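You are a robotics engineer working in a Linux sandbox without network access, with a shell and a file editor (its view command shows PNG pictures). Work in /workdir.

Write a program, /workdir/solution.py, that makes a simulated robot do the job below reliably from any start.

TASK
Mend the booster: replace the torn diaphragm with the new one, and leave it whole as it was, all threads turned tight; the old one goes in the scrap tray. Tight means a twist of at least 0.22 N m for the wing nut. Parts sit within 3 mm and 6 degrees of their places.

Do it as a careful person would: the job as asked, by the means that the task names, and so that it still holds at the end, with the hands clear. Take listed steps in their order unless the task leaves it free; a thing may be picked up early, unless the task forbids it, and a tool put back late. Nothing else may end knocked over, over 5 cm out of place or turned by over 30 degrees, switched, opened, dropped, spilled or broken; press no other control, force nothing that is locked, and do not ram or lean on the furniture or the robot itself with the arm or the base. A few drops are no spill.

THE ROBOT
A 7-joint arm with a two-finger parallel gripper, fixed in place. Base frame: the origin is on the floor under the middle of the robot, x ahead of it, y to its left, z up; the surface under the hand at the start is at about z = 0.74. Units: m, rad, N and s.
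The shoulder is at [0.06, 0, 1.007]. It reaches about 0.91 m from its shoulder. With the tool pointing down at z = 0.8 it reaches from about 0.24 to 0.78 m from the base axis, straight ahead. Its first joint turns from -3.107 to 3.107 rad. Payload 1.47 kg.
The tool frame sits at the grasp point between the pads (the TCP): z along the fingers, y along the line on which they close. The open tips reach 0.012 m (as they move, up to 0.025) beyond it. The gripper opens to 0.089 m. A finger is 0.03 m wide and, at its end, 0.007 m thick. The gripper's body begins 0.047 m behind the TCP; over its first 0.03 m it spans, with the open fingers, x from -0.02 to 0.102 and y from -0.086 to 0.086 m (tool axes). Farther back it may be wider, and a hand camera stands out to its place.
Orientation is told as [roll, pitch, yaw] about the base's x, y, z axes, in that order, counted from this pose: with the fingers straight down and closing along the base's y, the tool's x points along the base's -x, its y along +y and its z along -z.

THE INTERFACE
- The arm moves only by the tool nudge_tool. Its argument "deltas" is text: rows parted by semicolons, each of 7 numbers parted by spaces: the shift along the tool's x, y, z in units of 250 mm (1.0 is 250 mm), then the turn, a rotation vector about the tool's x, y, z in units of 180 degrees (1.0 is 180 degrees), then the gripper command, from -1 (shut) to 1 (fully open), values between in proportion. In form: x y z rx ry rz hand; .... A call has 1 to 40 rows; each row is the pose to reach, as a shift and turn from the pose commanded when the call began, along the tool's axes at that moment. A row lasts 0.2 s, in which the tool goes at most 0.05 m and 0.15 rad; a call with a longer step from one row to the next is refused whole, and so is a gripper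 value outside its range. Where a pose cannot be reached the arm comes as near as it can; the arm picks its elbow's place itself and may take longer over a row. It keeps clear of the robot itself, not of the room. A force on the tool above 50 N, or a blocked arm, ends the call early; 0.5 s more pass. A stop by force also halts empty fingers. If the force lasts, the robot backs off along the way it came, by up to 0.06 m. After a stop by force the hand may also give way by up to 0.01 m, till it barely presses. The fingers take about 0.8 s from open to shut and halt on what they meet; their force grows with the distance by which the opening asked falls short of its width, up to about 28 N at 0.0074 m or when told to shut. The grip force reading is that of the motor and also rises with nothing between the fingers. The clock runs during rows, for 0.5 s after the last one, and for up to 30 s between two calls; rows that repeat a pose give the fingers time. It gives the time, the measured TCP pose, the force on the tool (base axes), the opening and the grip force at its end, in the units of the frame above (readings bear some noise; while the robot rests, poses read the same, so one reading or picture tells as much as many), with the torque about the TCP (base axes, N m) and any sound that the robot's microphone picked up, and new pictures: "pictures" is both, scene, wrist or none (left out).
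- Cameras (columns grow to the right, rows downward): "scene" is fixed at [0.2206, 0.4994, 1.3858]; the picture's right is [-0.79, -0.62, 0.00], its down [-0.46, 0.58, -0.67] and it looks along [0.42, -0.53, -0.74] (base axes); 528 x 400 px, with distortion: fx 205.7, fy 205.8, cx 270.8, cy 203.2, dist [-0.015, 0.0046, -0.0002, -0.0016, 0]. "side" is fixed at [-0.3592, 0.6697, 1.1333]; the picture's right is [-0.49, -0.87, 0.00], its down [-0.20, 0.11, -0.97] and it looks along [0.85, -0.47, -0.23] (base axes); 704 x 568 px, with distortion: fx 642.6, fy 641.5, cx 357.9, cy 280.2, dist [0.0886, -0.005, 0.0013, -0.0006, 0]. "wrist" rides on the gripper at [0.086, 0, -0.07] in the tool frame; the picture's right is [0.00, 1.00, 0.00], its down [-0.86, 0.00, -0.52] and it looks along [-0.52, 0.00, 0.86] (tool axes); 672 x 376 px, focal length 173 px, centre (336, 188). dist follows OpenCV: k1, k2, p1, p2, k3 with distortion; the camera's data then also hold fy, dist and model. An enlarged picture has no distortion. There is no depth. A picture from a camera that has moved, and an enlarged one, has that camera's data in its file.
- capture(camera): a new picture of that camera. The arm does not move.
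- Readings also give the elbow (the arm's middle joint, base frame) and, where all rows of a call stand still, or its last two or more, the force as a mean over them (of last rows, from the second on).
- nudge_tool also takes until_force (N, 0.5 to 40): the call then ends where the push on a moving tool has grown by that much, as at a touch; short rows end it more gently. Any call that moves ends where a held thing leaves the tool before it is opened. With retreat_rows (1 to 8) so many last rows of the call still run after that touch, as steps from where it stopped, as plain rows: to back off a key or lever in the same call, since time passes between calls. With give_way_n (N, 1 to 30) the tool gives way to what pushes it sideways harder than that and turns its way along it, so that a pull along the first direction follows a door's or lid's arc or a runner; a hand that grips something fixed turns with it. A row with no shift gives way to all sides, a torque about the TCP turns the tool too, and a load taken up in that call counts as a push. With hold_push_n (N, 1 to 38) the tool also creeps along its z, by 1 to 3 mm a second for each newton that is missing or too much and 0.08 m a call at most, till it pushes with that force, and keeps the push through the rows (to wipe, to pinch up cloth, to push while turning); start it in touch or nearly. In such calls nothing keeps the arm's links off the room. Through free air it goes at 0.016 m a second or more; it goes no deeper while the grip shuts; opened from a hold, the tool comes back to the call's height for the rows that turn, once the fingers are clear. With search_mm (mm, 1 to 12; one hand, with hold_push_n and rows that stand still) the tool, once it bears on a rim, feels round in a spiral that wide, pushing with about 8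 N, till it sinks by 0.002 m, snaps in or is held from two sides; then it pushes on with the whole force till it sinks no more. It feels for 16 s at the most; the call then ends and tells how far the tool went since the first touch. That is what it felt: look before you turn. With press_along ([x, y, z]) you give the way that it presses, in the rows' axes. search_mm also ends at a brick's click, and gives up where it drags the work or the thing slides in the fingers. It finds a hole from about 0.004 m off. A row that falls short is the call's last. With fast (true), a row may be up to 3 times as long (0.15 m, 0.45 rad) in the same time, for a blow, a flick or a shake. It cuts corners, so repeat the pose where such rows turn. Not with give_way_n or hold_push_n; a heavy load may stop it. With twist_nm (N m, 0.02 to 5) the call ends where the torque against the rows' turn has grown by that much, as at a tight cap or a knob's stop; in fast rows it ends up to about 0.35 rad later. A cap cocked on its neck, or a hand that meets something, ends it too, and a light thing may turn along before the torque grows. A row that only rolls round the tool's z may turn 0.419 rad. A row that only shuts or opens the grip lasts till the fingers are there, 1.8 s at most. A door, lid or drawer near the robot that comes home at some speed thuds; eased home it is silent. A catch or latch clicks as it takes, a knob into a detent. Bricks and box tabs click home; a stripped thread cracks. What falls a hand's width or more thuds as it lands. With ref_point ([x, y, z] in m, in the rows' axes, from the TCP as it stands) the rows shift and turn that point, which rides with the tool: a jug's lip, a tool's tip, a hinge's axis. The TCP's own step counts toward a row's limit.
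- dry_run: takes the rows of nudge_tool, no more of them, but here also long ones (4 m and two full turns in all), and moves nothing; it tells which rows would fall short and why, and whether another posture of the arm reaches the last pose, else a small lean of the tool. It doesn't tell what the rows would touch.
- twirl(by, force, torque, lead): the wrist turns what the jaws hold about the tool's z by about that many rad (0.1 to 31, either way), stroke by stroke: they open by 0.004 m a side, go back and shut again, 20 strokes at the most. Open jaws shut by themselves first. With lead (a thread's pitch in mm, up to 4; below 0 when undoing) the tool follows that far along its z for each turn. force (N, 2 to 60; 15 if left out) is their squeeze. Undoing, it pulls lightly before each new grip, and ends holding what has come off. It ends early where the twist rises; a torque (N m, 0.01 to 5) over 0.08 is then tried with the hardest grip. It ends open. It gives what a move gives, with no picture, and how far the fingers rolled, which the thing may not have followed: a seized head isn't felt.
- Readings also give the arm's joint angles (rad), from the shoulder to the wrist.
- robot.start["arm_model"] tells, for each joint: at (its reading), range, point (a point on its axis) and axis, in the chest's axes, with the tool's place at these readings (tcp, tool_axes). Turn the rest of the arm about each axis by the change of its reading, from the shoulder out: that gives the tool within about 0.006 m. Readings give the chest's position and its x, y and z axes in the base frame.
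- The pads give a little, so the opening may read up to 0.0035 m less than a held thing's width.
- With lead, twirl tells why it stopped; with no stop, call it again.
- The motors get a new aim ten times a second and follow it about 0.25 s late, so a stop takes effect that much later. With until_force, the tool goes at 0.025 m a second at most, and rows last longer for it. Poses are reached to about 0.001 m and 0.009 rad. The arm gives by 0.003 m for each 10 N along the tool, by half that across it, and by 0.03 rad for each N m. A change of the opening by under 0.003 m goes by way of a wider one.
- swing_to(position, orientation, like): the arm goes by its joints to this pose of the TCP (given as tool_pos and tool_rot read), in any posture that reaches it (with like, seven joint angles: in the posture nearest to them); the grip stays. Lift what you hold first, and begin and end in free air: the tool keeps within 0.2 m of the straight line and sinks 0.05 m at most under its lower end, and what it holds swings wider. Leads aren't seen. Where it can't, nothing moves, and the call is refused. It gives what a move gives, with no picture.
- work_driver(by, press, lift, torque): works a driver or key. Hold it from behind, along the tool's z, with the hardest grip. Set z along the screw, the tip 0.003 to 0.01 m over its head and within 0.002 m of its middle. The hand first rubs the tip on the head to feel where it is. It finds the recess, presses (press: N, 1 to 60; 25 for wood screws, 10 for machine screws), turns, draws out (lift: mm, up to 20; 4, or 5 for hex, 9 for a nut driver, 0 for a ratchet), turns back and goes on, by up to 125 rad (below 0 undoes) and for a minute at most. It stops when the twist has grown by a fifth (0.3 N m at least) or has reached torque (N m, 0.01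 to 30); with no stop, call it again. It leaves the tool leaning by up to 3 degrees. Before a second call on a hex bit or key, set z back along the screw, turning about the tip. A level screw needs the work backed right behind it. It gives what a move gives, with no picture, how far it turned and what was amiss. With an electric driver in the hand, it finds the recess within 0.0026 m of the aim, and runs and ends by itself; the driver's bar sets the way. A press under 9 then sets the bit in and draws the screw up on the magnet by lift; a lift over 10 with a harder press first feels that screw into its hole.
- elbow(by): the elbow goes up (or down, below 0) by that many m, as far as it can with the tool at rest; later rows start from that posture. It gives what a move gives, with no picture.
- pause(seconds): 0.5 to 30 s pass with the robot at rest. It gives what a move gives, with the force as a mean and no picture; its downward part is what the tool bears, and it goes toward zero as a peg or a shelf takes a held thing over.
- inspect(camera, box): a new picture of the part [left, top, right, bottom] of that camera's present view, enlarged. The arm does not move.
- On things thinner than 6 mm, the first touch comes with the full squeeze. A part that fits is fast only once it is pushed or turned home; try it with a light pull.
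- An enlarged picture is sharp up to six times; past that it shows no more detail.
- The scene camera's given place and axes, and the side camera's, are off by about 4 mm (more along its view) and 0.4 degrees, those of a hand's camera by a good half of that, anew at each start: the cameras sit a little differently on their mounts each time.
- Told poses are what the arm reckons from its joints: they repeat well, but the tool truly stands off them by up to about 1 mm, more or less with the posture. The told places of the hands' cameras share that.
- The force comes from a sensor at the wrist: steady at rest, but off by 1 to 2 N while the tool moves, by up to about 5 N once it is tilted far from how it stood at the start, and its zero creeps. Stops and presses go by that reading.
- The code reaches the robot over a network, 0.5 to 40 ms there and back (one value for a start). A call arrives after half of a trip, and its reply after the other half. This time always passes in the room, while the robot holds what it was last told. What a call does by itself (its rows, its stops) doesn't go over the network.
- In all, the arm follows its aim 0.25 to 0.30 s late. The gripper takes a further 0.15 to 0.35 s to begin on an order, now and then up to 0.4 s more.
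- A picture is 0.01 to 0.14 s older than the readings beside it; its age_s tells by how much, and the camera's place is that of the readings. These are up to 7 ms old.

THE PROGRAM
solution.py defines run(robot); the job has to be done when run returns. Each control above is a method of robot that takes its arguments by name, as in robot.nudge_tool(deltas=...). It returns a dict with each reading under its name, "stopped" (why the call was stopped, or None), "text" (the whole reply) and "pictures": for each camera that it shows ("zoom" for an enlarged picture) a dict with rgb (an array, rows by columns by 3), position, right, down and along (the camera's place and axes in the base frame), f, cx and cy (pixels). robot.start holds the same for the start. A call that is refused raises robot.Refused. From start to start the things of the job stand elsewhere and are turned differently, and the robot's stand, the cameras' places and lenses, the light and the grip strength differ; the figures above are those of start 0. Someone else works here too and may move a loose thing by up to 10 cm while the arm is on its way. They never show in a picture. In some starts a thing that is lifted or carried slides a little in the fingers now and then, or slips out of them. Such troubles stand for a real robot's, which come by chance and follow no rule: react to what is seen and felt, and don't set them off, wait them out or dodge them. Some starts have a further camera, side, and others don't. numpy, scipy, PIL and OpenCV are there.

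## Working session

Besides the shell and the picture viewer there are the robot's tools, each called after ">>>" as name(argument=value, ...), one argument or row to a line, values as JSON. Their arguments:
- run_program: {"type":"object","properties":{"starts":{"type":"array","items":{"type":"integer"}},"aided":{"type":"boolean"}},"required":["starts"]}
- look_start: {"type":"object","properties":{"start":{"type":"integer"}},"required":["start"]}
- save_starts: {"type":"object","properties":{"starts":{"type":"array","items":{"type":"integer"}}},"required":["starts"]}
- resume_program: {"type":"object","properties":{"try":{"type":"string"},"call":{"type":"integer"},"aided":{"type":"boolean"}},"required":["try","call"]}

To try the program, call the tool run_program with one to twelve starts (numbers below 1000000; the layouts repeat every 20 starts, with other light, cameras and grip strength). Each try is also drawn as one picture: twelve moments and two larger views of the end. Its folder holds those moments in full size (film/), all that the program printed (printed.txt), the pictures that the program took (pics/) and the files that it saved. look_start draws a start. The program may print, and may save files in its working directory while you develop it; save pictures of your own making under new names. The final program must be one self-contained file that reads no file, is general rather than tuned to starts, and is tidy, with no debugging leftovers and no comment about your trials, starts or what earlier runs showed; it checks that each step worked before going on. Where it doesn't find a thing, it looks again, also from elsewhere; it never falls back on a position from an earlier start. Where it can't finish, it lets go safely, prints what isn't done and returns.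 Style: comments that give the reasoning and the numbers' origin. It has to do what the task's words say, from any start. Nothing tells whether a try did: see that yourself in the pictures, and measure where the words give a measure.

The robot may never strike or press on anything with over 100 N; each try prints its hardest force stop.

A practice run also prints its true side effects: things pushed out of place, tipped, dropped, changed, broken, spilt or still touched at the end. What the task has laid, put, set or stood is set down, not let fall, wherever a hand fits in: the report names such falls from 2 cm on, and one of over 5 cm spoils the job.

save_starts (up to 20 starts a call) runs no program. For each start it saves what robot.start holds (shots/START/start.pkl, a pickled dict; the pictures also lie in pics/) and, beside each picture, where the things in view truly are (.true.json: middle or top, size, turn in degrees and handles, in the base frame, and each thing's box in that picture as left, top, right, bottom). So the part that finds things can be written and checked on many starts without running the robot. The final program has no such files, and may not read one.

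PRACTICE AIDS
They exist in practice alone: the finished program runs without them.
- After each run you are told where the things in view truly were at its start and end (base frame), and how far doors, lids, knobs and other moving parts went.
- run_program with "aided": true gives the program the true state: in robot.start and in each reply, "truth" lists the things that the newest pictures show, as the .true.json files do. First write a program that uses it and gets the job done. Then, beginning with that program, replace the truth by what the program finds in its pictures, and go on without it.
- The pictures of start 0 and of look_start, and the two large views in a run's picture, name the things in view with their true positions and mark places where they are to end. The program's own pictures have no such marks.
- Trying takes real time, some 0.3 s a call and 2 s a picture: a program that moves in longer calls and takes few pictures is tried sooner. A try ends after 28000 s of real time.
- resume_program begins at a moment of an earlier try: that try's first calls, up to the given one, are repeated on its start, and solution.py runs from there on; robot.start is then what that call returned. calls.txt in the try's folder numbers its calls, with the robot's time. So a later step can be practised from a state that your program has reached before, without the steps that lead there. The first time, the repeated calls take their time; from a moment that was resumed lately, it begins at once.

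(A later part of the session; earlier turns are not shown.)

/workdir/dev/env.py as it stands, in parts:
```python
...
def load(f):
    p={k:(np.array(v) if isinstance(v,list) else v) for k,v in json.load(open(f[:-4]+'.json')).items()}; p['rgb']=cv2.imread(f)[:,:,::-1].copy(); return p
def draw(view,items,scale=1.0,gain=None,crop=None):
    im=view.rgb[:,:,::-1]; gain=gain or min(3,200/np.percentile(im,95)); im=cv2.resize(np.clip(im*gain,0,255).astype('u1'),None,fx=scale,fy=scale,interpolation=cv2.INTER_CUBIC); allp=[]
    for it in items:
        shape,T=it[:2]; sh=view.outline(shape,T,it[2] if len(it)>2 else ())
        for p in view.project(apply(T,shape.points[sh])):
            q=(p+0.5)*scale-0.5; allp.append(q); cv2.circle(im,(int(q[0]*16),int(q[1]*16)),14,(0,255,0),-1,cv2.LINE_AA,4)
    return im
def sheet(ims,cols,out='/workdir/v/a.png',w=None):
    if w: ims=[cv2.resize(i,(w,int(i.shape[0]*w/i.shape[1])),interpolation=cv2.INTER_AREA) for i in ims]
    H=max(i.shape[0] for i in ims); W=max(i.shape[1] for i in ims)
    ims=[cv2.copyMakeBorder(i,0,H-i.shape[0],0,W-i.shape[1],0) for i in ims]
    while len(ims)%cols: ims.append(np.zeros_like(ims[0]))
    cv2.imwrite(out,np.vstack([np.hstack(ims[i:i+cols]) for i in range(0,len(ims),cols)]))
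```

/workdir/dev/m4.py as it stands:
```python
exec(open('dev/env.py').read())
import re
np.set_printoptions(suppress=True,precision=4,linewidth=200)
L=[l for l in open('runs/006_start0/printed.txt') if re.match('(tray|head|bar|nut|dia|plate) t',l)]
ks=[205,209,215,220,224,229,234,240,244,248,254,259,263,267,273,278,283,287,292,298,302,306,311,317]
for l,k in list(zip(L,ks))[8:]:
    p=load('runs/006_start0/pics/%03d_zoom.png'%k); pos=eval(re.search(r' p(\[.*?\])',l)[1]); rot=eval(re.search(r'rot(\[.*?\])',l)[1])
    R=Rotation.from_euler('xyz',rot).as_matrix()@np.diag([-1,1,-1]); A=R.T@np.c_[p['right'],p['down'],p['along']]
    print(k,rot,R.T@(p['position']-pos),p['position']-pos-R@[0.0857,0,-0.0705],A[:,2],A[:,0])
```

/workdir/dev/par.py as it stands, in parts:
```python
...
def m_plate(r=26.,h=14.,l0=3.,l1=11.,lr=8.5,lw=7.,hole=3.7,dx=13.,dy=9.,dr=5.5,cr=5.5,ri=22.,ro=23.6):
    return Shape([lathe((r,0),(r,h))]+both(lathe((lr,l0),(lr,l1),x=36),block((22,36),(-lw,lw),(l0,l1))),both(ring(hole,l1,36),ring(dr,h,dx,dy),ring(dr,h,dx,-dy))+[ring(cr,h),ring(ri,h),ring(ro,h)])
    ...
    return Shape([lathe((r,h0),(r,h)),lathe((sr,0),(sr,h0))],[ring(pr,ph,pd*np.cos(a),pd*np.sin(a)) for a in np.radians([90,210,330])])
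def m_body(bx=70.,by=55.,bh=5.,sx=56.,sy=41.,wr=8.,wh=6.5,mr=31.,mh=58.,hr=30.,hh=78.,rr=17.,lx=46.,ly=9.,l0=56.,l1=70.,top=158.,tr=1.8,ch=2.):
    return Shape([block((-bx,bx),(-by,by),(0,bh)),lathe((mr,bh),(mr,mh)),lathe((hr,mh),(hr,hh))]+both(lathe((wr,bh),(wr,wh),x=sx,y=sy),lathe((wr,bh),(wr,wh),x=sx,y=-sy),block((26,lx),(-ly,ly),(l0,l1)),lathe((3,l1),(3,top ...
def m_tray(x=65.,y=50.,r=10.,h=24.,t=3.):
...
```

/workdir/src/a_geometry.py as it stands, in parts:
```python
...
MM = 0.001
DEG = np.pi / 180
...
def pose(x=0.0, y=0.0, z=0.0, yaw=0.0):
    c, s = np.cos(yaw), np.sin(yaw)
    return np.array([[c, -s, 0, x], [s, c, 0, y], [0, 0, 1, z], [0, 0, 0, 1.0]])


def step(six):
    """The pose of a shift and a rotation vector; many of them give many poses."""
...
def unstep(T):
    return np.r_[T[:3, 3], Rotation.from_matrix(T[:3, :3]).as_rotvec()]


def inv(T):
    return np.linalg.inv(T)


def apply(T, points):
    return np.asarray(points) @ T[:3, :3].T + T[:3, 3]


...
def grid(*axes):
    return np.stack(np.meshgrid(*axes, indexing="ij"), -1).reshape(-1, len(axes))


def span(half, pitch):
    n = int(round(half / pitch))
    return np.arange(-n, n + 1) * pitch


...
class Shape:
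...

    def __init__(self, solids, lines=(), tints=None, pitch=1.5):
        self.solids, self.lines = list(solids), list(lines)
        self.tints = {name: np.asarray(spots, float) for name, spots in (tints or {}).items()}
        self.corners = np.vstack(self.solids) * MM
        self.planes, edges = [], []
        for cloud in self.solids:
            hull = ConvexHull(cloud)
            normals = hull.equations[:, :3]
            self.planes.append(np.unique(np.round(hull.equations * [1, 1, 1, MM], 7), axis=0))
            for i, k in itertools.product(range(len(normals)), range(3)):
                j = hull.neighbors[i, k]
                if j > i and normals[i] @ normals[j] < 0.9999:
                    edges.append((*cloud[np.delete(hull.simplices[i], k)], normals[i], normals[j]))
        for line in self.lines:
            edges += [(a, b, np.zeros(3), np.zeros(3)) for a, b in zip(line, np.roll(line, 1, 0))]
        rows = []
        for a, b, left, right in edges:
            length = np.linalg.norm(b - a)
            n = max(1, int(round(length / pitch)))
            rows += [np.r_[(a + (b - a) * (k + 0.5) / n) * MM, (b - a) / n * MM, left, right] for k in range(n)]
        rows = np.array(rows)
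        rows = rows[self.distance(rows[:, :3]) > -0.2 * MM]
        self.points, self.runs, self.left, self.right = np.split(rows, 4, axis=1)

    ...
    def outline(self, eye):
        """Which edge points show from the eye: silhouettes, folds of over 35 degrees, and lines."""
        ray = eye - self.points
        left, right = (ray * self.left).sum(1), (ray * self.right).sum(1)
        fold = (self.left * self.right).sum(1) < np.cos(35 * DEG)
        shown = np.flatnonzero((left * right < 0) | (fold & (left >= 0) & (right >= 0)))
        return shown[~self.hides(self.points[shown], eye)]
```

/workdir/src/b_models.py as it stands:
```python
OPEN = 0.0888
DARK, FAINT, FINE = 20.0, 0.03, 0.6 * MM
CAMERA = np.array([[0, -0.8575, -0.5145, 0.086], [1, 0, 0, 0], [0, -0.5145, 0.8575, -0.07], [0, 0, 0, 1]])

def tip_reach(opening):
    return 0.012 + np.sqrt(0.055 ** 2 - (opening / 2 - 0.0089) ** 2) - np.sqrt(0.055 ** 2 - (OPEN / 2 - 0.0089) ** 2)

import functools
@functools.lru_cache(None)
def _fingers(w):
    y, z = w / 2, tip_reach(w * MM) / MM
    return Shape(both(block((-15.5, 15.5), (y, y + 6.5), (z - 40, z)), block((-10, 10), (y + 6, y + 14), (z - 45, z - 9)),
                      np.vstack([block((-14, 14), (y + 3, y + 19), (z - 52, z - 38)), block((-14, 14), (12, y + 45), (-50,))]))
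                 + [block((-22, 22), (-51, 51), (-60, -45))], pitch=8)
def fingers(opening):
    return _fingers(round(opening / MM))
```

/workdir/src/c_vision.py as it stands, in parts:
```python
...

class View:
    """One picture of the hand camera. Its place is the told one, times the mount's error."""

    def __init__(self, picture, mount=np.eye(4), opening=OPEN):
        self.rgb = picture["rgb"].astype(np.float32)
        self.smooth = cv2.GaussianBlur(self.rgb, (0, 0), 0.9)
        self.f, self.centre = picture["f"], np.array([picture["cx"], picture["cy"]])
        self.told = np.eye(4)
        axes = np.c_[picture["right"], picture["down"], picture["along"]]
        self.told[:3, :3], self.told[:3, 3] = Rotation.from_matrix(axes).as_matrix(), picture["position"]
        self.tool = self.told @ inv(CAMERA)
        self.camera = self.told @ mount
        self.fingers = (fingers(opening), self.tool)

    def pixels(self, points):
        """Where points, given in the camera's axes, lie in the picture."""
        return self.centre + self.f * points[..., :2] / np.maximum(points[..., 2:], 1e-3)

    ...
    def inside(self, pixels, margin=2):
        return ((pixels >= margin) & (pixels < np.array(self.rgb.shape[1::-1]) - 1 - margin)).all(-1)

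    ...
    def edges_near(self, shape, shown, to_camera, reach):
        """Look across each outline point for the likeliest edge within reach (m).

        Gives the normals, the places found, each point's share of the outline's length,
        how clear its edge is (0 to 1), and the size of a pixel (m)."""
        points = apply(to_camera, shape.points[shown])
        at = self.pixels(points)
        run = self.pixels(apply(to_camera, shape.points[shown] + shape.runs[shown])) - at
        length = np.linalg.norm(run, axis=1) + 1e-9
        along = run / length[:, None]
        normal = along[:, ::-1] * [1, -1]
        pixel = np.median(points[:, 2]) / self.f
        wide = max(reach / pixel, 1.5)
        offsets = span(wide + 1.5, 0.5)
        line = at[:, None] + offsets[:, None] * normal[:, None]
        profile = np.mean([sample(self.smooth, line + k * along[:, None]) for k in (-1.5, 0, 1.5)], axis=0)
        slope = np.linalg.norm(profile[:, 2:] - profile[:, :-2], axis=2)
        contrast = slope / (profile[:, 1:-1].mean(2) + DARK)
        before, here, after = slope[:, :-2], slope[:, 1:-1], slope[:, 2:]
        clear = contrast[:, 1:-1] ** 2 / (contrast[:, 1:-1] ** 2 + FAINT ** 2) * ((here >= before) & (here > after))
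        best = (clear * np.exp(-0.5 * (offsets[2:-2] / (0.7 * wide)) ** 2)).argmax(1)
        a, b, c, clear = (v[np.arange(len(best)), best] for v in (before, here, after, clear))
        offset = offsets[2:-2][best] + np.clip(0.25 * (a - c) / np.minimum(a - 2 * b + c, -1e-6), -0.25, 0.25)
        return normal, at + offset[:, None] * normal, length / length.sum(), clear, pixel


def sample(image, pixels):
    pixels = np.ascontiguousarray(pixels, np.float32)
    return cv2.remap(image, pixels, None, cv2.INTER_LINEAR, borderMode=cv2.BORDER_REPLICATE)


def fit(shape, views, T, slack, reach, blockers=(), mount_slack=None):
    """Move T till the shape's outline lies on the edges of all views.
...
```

```bash
cd /workdir
python3 - <<'EOF'
s=open('src/c_vision.py').read()
a=s.index('class View:'); b=s.index('    def pixels(self')
s=s[:a]+'''class View:
    """One picture of the hand camera, white-balanced, with the tool's pose at the time."""

    def __init__(self, picture, tool, opening, mount, white):
        self.smooth = cv2.GaussianBlur((picture["rgb"] / white).astype(np.float32), (0, 0), 0.9)
        self.f, self.centre = picture["f"], np.array([picture["cx"], picture["cy"]])
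        self.tool, self.camera = tool, tool @ mount
        self.fingers = (fingers(opening), tool)

'''+s[b:]
s=s.replace('self.rgb.shape','self.smooth.shape')
s=s.replace('''def sample(image, pixels):
    pixels = np.ascontiguousarray(pixels, np.float32)
    return cv2.remap(image, pixels, None, cv2.INTER_LINEAR, borderMode=cv2.BORDER_REPLICATE)
''','''    def directions(self, blur):
        """Each pixel's edge direction as a doubled-angle vector: long at a clear edge, short in clutter."""
        light = np.log(cv2.GaussianBlur(self.smooth, (0, 0), 0.4 * blur) + DARK)
        gx, gy = (cv2.Sobel(light, cv2.CV_32F, *order) * blur / 8 for order in ((1, 0), (0, 1)))
        xx, yy, xy = (cv2.GaussianBlur(v.sum(2), (0, 0), 0.7 * blur) for v in (gx * gx, gy * gy, gx * gy))
        return np.dstack([yy - xx, -2 * xy]) / (xx + yy + GRAIN ** 2)[..., None]

    def spots(self, points, poses):
        """The colours at the given points of a shape, for each of its poses, and which are in the picture."""
        to_camera = (inv(self.camera) @ poses).astype(np.float32)
        at = self.pixels(points @ to_camera[:, :3, :3].transpose(0, 2, 1) + to_camera[:, None, :3, 3])
        return sample(self.smooth, at) + 5, self.inside(at)

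    def tint_match(self, shape, poses):
        """How well (0 to 1) the picture has the shape's colours where each pose puts them."""
        match, light = np.ones(len(poses)), {}
        for name, points in shape.tints.items():
            colour, seen = self.spots(points * MM, poses)
            r, g, b = np.log(colour).transpose(2, 0, 1)
            if name in TINTS:
                match = np.minimum(match, (np.clip(TINTS[name](r, g, b), 0, 1) * seen).mean(1))
            else:
                light[name] = g.mean(1)
        if light:
            match = np.minimum(match, np.clip((light["light"] - light["dark"]) / shape.contrast, 0, 1))
        return match

    def scan(self, shape, poses, shown, pitch):
        """Score poses that lie about pitch (m) apart by how well the outline runs along edges."""
        length = np.cumsum(np.linalg.norm(shape.runs[shown], axis=1))
        shown = shown[np.searchsorted(length, np.linspace(0, length[-1], 122)[1:-1])]
        to_camera = (inv(self.camera) @ poses).astype(np.float32)
        field = self.directions(max(0.6 * pitch * self.f / np.median(to_camera[:, 2, 3]), 1.0))
        points, runs = shape.points[shown].astype(np.float32), shape.runs[shown].astype(np.float32)
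        scores = []
        for chunk in np.array_split(to_camera, len(poses) // 2000 + 1):
            turn = chunk[:, :3, :3].transpose(0, 2, 1)
            p, t = points @ turn + chunk[:, None, :3, 3], runs @ turn
            dx, dy = (t[..., k] * p[..., 2] - p[..., k] * t[..., 2] for k in (0, 1))
            found = sample(field, self.pixels(p))
            scores.append(((found[..., 0] * (dx * dx - dy * dy) + found[..., 1] * 2 * dx * dy)
                           / (dx * dx + dy * dy + 1e-20)).mean(1))
        return np.concatenate(scores)


def sample(image, pixels):
    """The image at rows of pixel places; nought outside it."""
    pixels = np.ascontiguousarray(pixels, np.float32)
    parts = np.array_split(pixels, len(pixels) // 30000 + 1)
    return np.concatenate([cv2.remap(image, part, None, cv2.INTER_LINEAR) for part in parts])


def peaks(poses, scores, apart, count):
    """The best poses that lie at least so far apart."""
    best, scores = [], scores.copy()
    while len(best) < count and len(scores) and scores.max() > -1:
        best.append(poses[scores.argmax()])
        scores[np.linalg.norm(poses[:, :3, 3] - best[-1][:3, 3], axis=1) < apart] = -1
    return best
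''').replace('''clear, pixel


    def directions''','''clear, pixel

    def directions''')
open('src/c_vision.py','w').write(s)
s=open('src/a_geometry.py').read()
s=s.replace('tints=None, pitch=1.5):','tints=None, contrast=1.0, pitch=1.5):').replace('self.solids, self.lines = list(solids), list(lines)','self.solids, self.lines, self.contrast = list(solids), list(lines), contrast')
open('src/a_geometry.py','w').write(s)
s=open('src/b_models.py').read()
s=s.replace('[[0, -0.8575, -0.5145, 0.086], [1, 0, 0, 0], [0, -0.5145, 0.8575, -0.07], [0, 0, 0, 1]])','[[0, -0.8561, -0.5168, 0.0857], [1, 0, 0, 0], [0, -0.5168, 0.8561, -0.0705], [0, 0, 0, 1]])\nGRAIN=0.05\nTINTS={"red":lambda r,g,b:(r-g-0.3)/0.2,"blue":lambda r,g,b:(b-r-0.05)/0.2}')
open('src/b_models.py','w').write(s)
s=open('dev/env.py').read()
s=s.replace("im=view.rgb[","im=view.smooth[")+'''
np.set_printoptions(suppress=True,precision=4,linewidth=200)
def oldview(f,M=np.eye(4),opening=0.0888,off=(0.0002,0.001,0)):
    p=load(f); T=np.eye(4); T[:3,:3]=Rotation.from_matrix(np.c_[p['right'],p['down'],p['along']]).as_matrix(); T[:3,3]=p['position']-off
    return View(p,T@inv(CAMERA),opening,CAMERA@M,np.array([1.05,1,0.97]))
'''
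open('dev/env.py','w').write(s)
EOF
cat > dev/m3.py <<'EOF'
exec(open('dev/env.py').read()); exec(open('dev/par.py').read())
P='runs/006_start0/pics/%03d_zoom.png'
psi=-np.pi/4; pump=pose(0.364,0.3644,0.74,psi)
T=pump@pose(-0.2,0,0); sh=m_plate()
ks=(302,306,311,317)
vs=[oldview(P%k) for k in ks]
A=[];b=[]
for v in vs:
    six=grid(span(8e-3,1e-3),span(8e-3,1e-3),span(8e-3,2e-3),[0],[0],[0]); poses=T@step(six)
    t=time.time(); sc=v.scan(sh,poses,v.outline(sh,T),1e-3); T1,q,_=fit(sh,[v],poses[sc.argmax()],[3e-3,3e-3,3e-3,0,0,0.02],1.5e-3)
    print(time.time()-t,sc.max(),six[sc.argmax()],q,unstep(inv(T)@T1))
    A.append(np.c_[np.eye(3)[:,:2],-v.camera[:3,:3]]); b.append(T1[:3,3]-T[:3,3])
x=np.linalg.lstsq(np.vstack(A),np.hstack(b),rcond=None)[0]; print(x)
M=pose(*x[2:]); T=pose(x[0],x[1])@T
for i in range(2):
    vs=[oldview(P%k,M) for k in ks]
    T,q,M2=fit(sh,vs,T,[3e-3,3e-3,0,0,0,0.05],0.001,mount_slack=[4e-3]*3+[0.005]*3); M=M@M2;print(q,unstep(inv(pump)@T),unstep(M))
np.save('dev/M0.npy',M)
import inspect
def tune(fn,ks,T,names,slack=[2e-3,2e-3,0,0,0,0.03],steps=(0.5,0.25,0.1),init={},blockers=(),vs=None):
    par={k:v.default for k,v in inspect.signature(fn).parameters.items()}; par.update(init)
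    vs=vs or [oldview(P%k,M) for k in ks]; sh=fn(**par)
    six=grid(span(3e-3,.7e-3),span(3e-3,.7e-3),[0],[0],[0],span(0.06,0.02)); poses=T@step(six)
    T=poses[sum(v.scan(sh,poses,v.outline(sh,T),1e-3) for v in vs).argmax()]
    def val(par,T,tol):
        sh=fn(**par); tot=0
        for v in vs:
            s=v.outline(sh,T,blockers); C=inv(v.camera)@T; nrm,e,share,clear,px=v.edges_near(sh,s,C,2*tol)
            m=((v.pixels(apply(C,sh.points[s]))-e)*nrm).sum(1)*px; tot+=(share*clear)@np.exp(-0.5*(m/max(tol,px))**2)
        return tot/len(vs)
    for st in steps:
        T,q,_=fit(fn(**par),vs,T,slack,1e-3,blockers); tol=max(st*0.8e-3,0.2e-3); best=val(par,T,tol)
        for k in names:
            for d in(st,-st):
                moved=False
                for _ in range(6):
                    p2=dict(par); p2[k]+=d; v=val(p2,T,tol)
                    if v>best+2e-4: best,par,moved=v,p2,True
                    else: break
                if moved: break
    sh=fn(**par); T,q,_=fit(sh,vs,T,slack,1e-3,blockers); print(fn.__name__,round(q,2),unstep(inv(pump)@T),{k:round(v,2) for k,v in par.items()})
    return [draw(v,[(sh,T)]) for v in vs]
if __name__=='__main__':
  ims=tune(m_plate,ks,T,'l0 l1 lr lw hole dx dy dr cr ri ro'.split())[1::2]
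  ims+=tune(m_bar,(244,248,254,259),pump@pose(0.159,-0.14),['hole','l','w','h'])[1:2]
  ims+=tune(m_head,(224,229,234,240),pump@pose(0.28,-0.13),'h r2 h2 rb l0 l1 lr lw hole bz br b1 b2r b3r b3'.split())[1:]
  ims+=tune(m_nut,(263,267,273,278),pump@pose(0.06,-0.14,0,-18*DEG),'r rt h hole t ax az bx bz cx cz dx dz ex ez ch'.split())[1:]
  ims+=tune(m_dia,(283,287,292,298),pose(0.189,0.36,0.74,89*DEG),'r h0 pr pd ph'.split())[1:2]
  ims+=tune(m_body,(186,187,189,190,192,193,195,196,198,199),pump,'bx by bh sx sy wr wh mr mh hr hh rr lx ly l0 l1 top tr ch'.split(),steps=(1,0.5,0.25,0.1))[2:5:2]
  sheet(ims,3)
EOF
time python3 dev/m3.py
```

```text
0.05919933319091797 0.85945266 [-0.001  0.002 -0.002  0.     0.     0.   ] 0.8043423638750947 [-0.0012  0.0024 -0.0031  0.      0.      0.0031]
0.06209421157836914 0.8033286 [ 0.     0.003 -0.004  0.     0.     0.   ] 0.7467329027328813 [-0.0008  0.0027 -0.0032  0.      0.      0.0032]
0.06357550621032715 0.8190331 [-0.004 -0.004 -0.004  0.     0.     0.   ] 0.7901870353774161 [-0.003  -0.004  -0.0026  0.      0.      0.004 ]
0.06320571899414062 0.8179479 [-0.004  0.002 -0.004  0.     0.     0.   ] 0.745648927377904 [-0.0045  0.0013 -0.003   0.      0.     -0.0019]
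[-0.0019  0.0009 -0.0032  0.0007 -0.0031]
0.7028434892433147 [-0.2021 -0.0007  0.      0.      0.      0.0013] [-0.003   0.0006 -0.0029 -0.0002 -0.002   0.0013]
0.7037961945943363 [-0.2021 -0.0007  0.      0.      0.      0.0012] [-0.0029  0.0006 -0.0029 -0.0002 -0.0028  0.001 ]
m_plate 0.71 [-0.2021 -0.0007  0.      0.      0.      0.001 ] {'r': 26.0, 'h': 14.0, 'l0': 2.75, 'l1': 10.9, 'lr': 8.5, 'lw': 7.0, 'hole': 3.7, 'dx': 13.0, 'dy': 9.0, 'dr': 5.5, 'cr': 5.5, 'ri': 22.0, 'ro': 23.5}
m_bar 0.71 [ 0.158  -0.1396  0.      0.      0.     -0.0013] {'l': 47.65, 'w': 10.0, 'h': 7.75, 'hole': 4.0, 's': 36.0}
m_head 0.38 [ 0.2796 -0.1303  0.      0.      0.     -0.0019] {'r': 26.0, 'h': 15.65, 'r2': 19.0, 'h2': 20.5, 'rb': 13.9, 'top': 32.0, 'l0': -1.55, 'l1': 6.4, 'lr': 8.75, 'lw': 7.25, 'hole': 3.7, 'bz': 7.75, 'br': 7.65, 'b1': 33.65, 'b2r': 5.55, 'b3r': 4.5, 'b3': 46.1}
m_nut 0.6 [ 0.0589 -0.1402  0.      0.      0.     -0.3008] {'r': 7.6, 'rt': 7.0, 'h': 10.5, 'hole': 3.4, 't': 1.75, 'ax': 7.25, 'az': -1.0, 'bx': 18.9, 'bz': 10.5, 'cx': 17.4, 'cz': 20.25, 'dx': 13.0, 'dz': 21.15, 'ex': 6.65, 'ez': 10.65, 'ch': 0.85}
m_dia 0.59 [-0.1218 -0.1267  0.      0.      0.      2.3453] {'r': 25.9, 'h': 18.0, 'h0': 6.3, 'sr': 16.0, 'pr': 6.5, 'pd': 13.0, 'ph': 18.0}Traceback (most recent call last):
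  File "/workdir/dev/m3.py", line 49, in <module>
    ims+=tune(m_body,(186,187,189,190,192,193,195,196,198,199),pump,'bx by bh sx sy wr wh mr mh hr hh rr lx ly l0 l1 top tr ch'.split(),steps=(1,0.5,0.25,0.1))[2:5:2]
         ~~~~^^^^^^^^^^^^^^^^^^^^^^^^^^^^^^^^^^^^^^^^^^^^^^^^^^^^^^^^^^^^^^^^^^^^^^^^^^^^^^^^^^^^^^^^^^^^^^^^^^^^^^^^^^^^^^^^^^^^^^^^^^^^^^^^^^^^^^^^^^^^^^^^^^
  File "/workdir/dev/m3.py", line 37, in tune
    p2=dict(par); p2[k]+=d; v=val(p2,T,tol)
                              ~~~^^^^^^^^^^
  File "/workdir/dev/m3.py", line 26, in val
    sh=fn(**par); tot=0
  File "<string>", line 15, in m_body
  File "/workdir/src/a_geometry.py", line 122, in __init__
    hull = ConvexHull(cloud)
  File "scipy/spatial/_qhull.pyx", line 2492, in scipy.spatial._qhull.ConvexHull.__init__
  File "scipy/spatial/_qhull.pyx", line 356, in scipy.spatial._qhull._Qhull.__init__
scipy.spatial._qhull.QhullError: QH6154 Qhull precision error: Initial simplex is flat (facet 1 is coplanar with the interior point)

While executing:  | qhull i Qt
Options selected for Qhull 2020.2.r 2020/08/31:
  run-id 551345261  incidence  Qtriangulate  _pre-merge  _zero-centrum
  _max-width 14  Error-roundoff 8.9e-14  _one-merge 6.2e-13
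  _near-inside 3.1e-12  Visible-distance 1.8e-13  U-max-coplanar 1.8e-13
  Width-outside 3.6e-13  _wide-facet 1.1e-12  _maxoutside 7.1e-13

The input to qhull appears to be less than 3 dimensional, or a
computation has overflowed.

Qhull could not construct a clearly convex simplex from points:
- p7(v4):    57    49   7.5
- p21(v3):    57    35   7.5
- p0(v2):    64    42   7.5
- p14(v1):    50    42   7.5

The center point is coplanar with a facet, or a vertex is coplanar
with a neighboring facet.  The maximum round off error for
computing distances is 8.9e-14.  The center point, facets and distances
to the center point are as follows:

center point       57       42      7.5

facet p21 p0 p14 distance=    0
facet p7 p0 p14 distance=    0
facet p7 p21 p14 distance=    0
facet p7 p21 p0 distance=    0

These points either have a maximum or minimum x-coordinate, or
they maximize the determinant for k coordinates.  Trial points
are first selected from points that maximize a coordinate.

The min and max coordinates for each dimension are:
  0:        50        64  difference=   14
  1:        35        49  difference=   14
  2:       7.5       7.5  difference=    0

If the input should be full dimensional, you have several options that
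may determine an initial simplex:
  - use 'QJ'  to joggle the input and make it full dimensional
  - use 'QbB' to scale the points to the unit cube
  - use 'QR0' to randomly rotate the input for different maximum points
  - use 'Qs'  to search all points for the initial simplex
  - use 'En'  to specify a maximum roundoff error less than 8.9e-14.
  - trace execution with 'T3' to see the determinant for each point.

If the input is lower dimensional:
  - use 'QJ' to joggle the input and make it full dimensional
  - use 'Qbk:0Bk:0' to delete coordinate k from the input.  You should
    pick the coordinate with the least range.  The hull will have the
    correct topology.
  - determine the flat containing the points, rotate the points
    into a coordinate plane, and delete the other coordinates.
  - add one or more points to make the input full dimensional.


real	0m28.568s
user	0m43.966s
sys	0m0.304s
```

View /workdir/v/a.png

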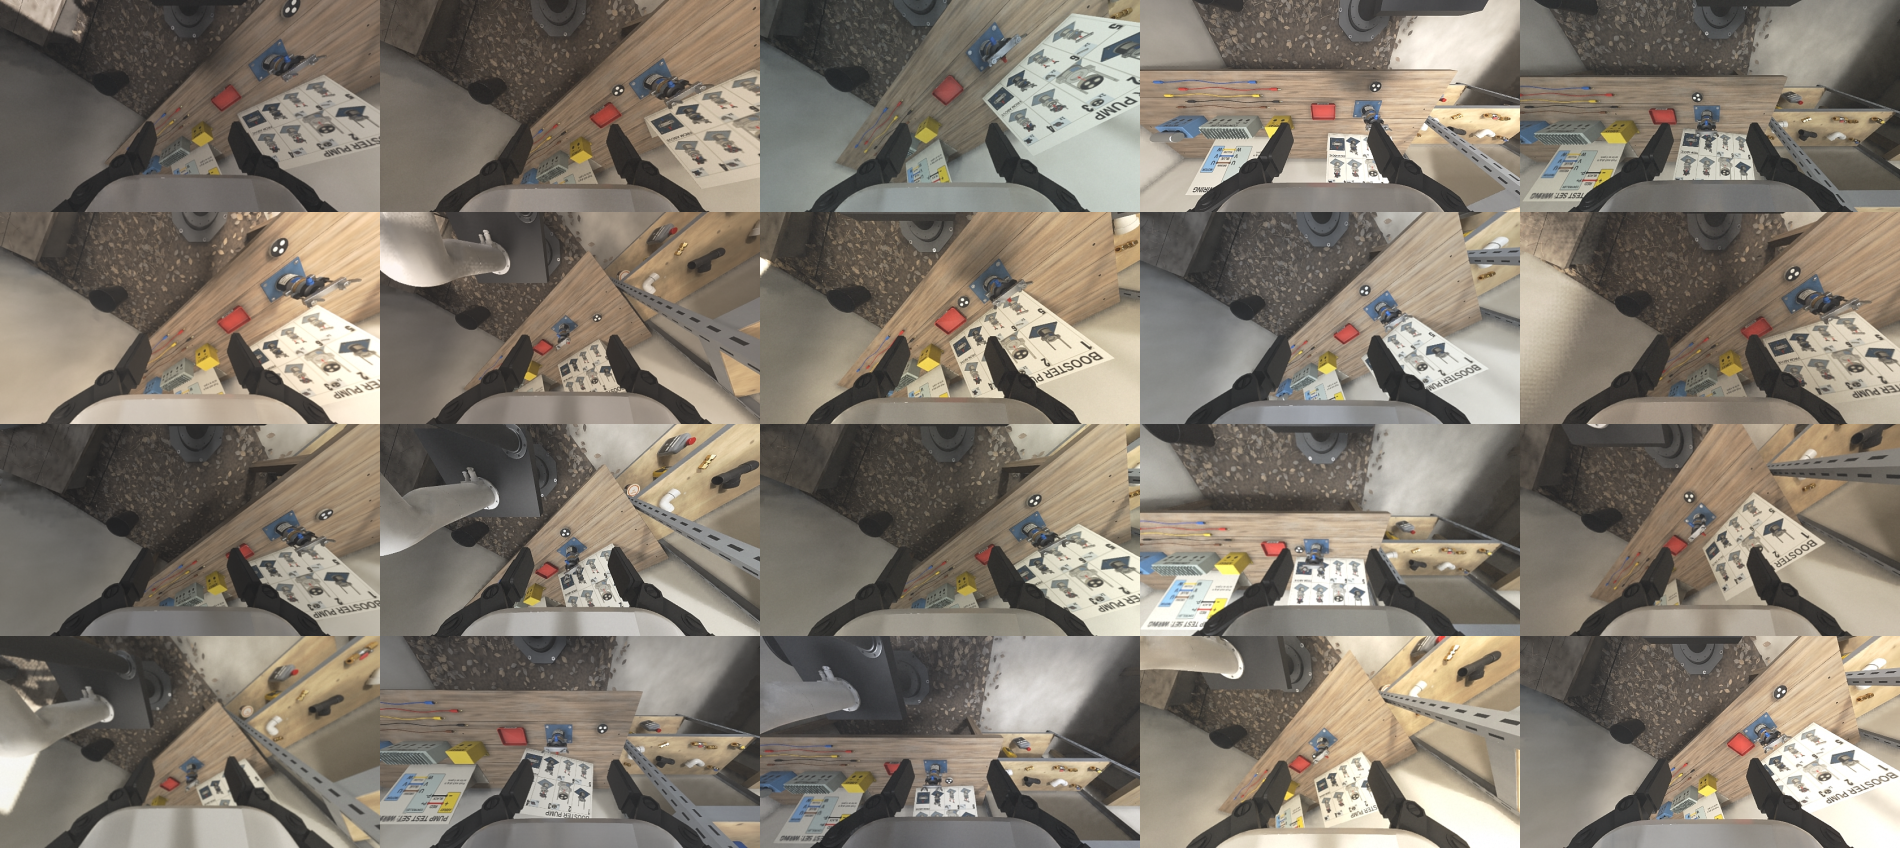

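```bash
cd /workdir; sed -i 's/wh=6.5/wh=1.2/; s/lathe((wr,bh),(wr,wh)/lathe((wr,bh),(wr,bh+max(wh,.2))/g; s/sx=56.,sy=41.,wr=8./sx=57.,sy=42.,wr=7./' dev/par.py; export OMP_NUM_THREADS=1; time python3 dev/m3.py 2>&1 | tail -3
```

```text
m_nut 0.6 [ 0.0589 -0.1402  0.      0.      0.     -0.3008] {'r': 7.6, 'rt': 7.0, 'h': 10.5, 'hole': 3.4, 't': 1.75, 'ax': 7.25, 'az': -1.0, 'bx': 18.9, 'bz': 10.5, 'cx': 17.4, 'cz': 20.25, 'dx': 13.0, 'dz': 21.15, 'ex': 6.65, 'ez': 10.65, 'ch': 0.85}
m_dia 0.59 [-0.1218 -0.1267  0.      0.      0.      2.3453] {'r': 25.9, 'h': 18.0, 'h0': 6.3, 'sr': 16.0, 'pr': 6.5, 'pd': 13.0, 'ph': 18.0}
m_body 0.62 [-0.0007 -0.0005  0.      0.      0.     -0.0005] {'bx': 69.6, 'by': 54.25, 'bh': 5.75, 'sx': 57.0, 'sy': 42.0, 'wr': 7.15, 'wh': 1.2, 'mr': 30.0, 'mh': 63.0, 'hr': 28.5, 'hh': 78.0, 'rr': 17.1, 'lx': 44.75, 'ly': 9.0, 'l0': 62.25, 'l1': 74.55, 'top': 158.5, 'tr': 2.05, 'ch': 2.0}
real	0m42.038s
user	0m41.807s
sys	0m0.188s
```

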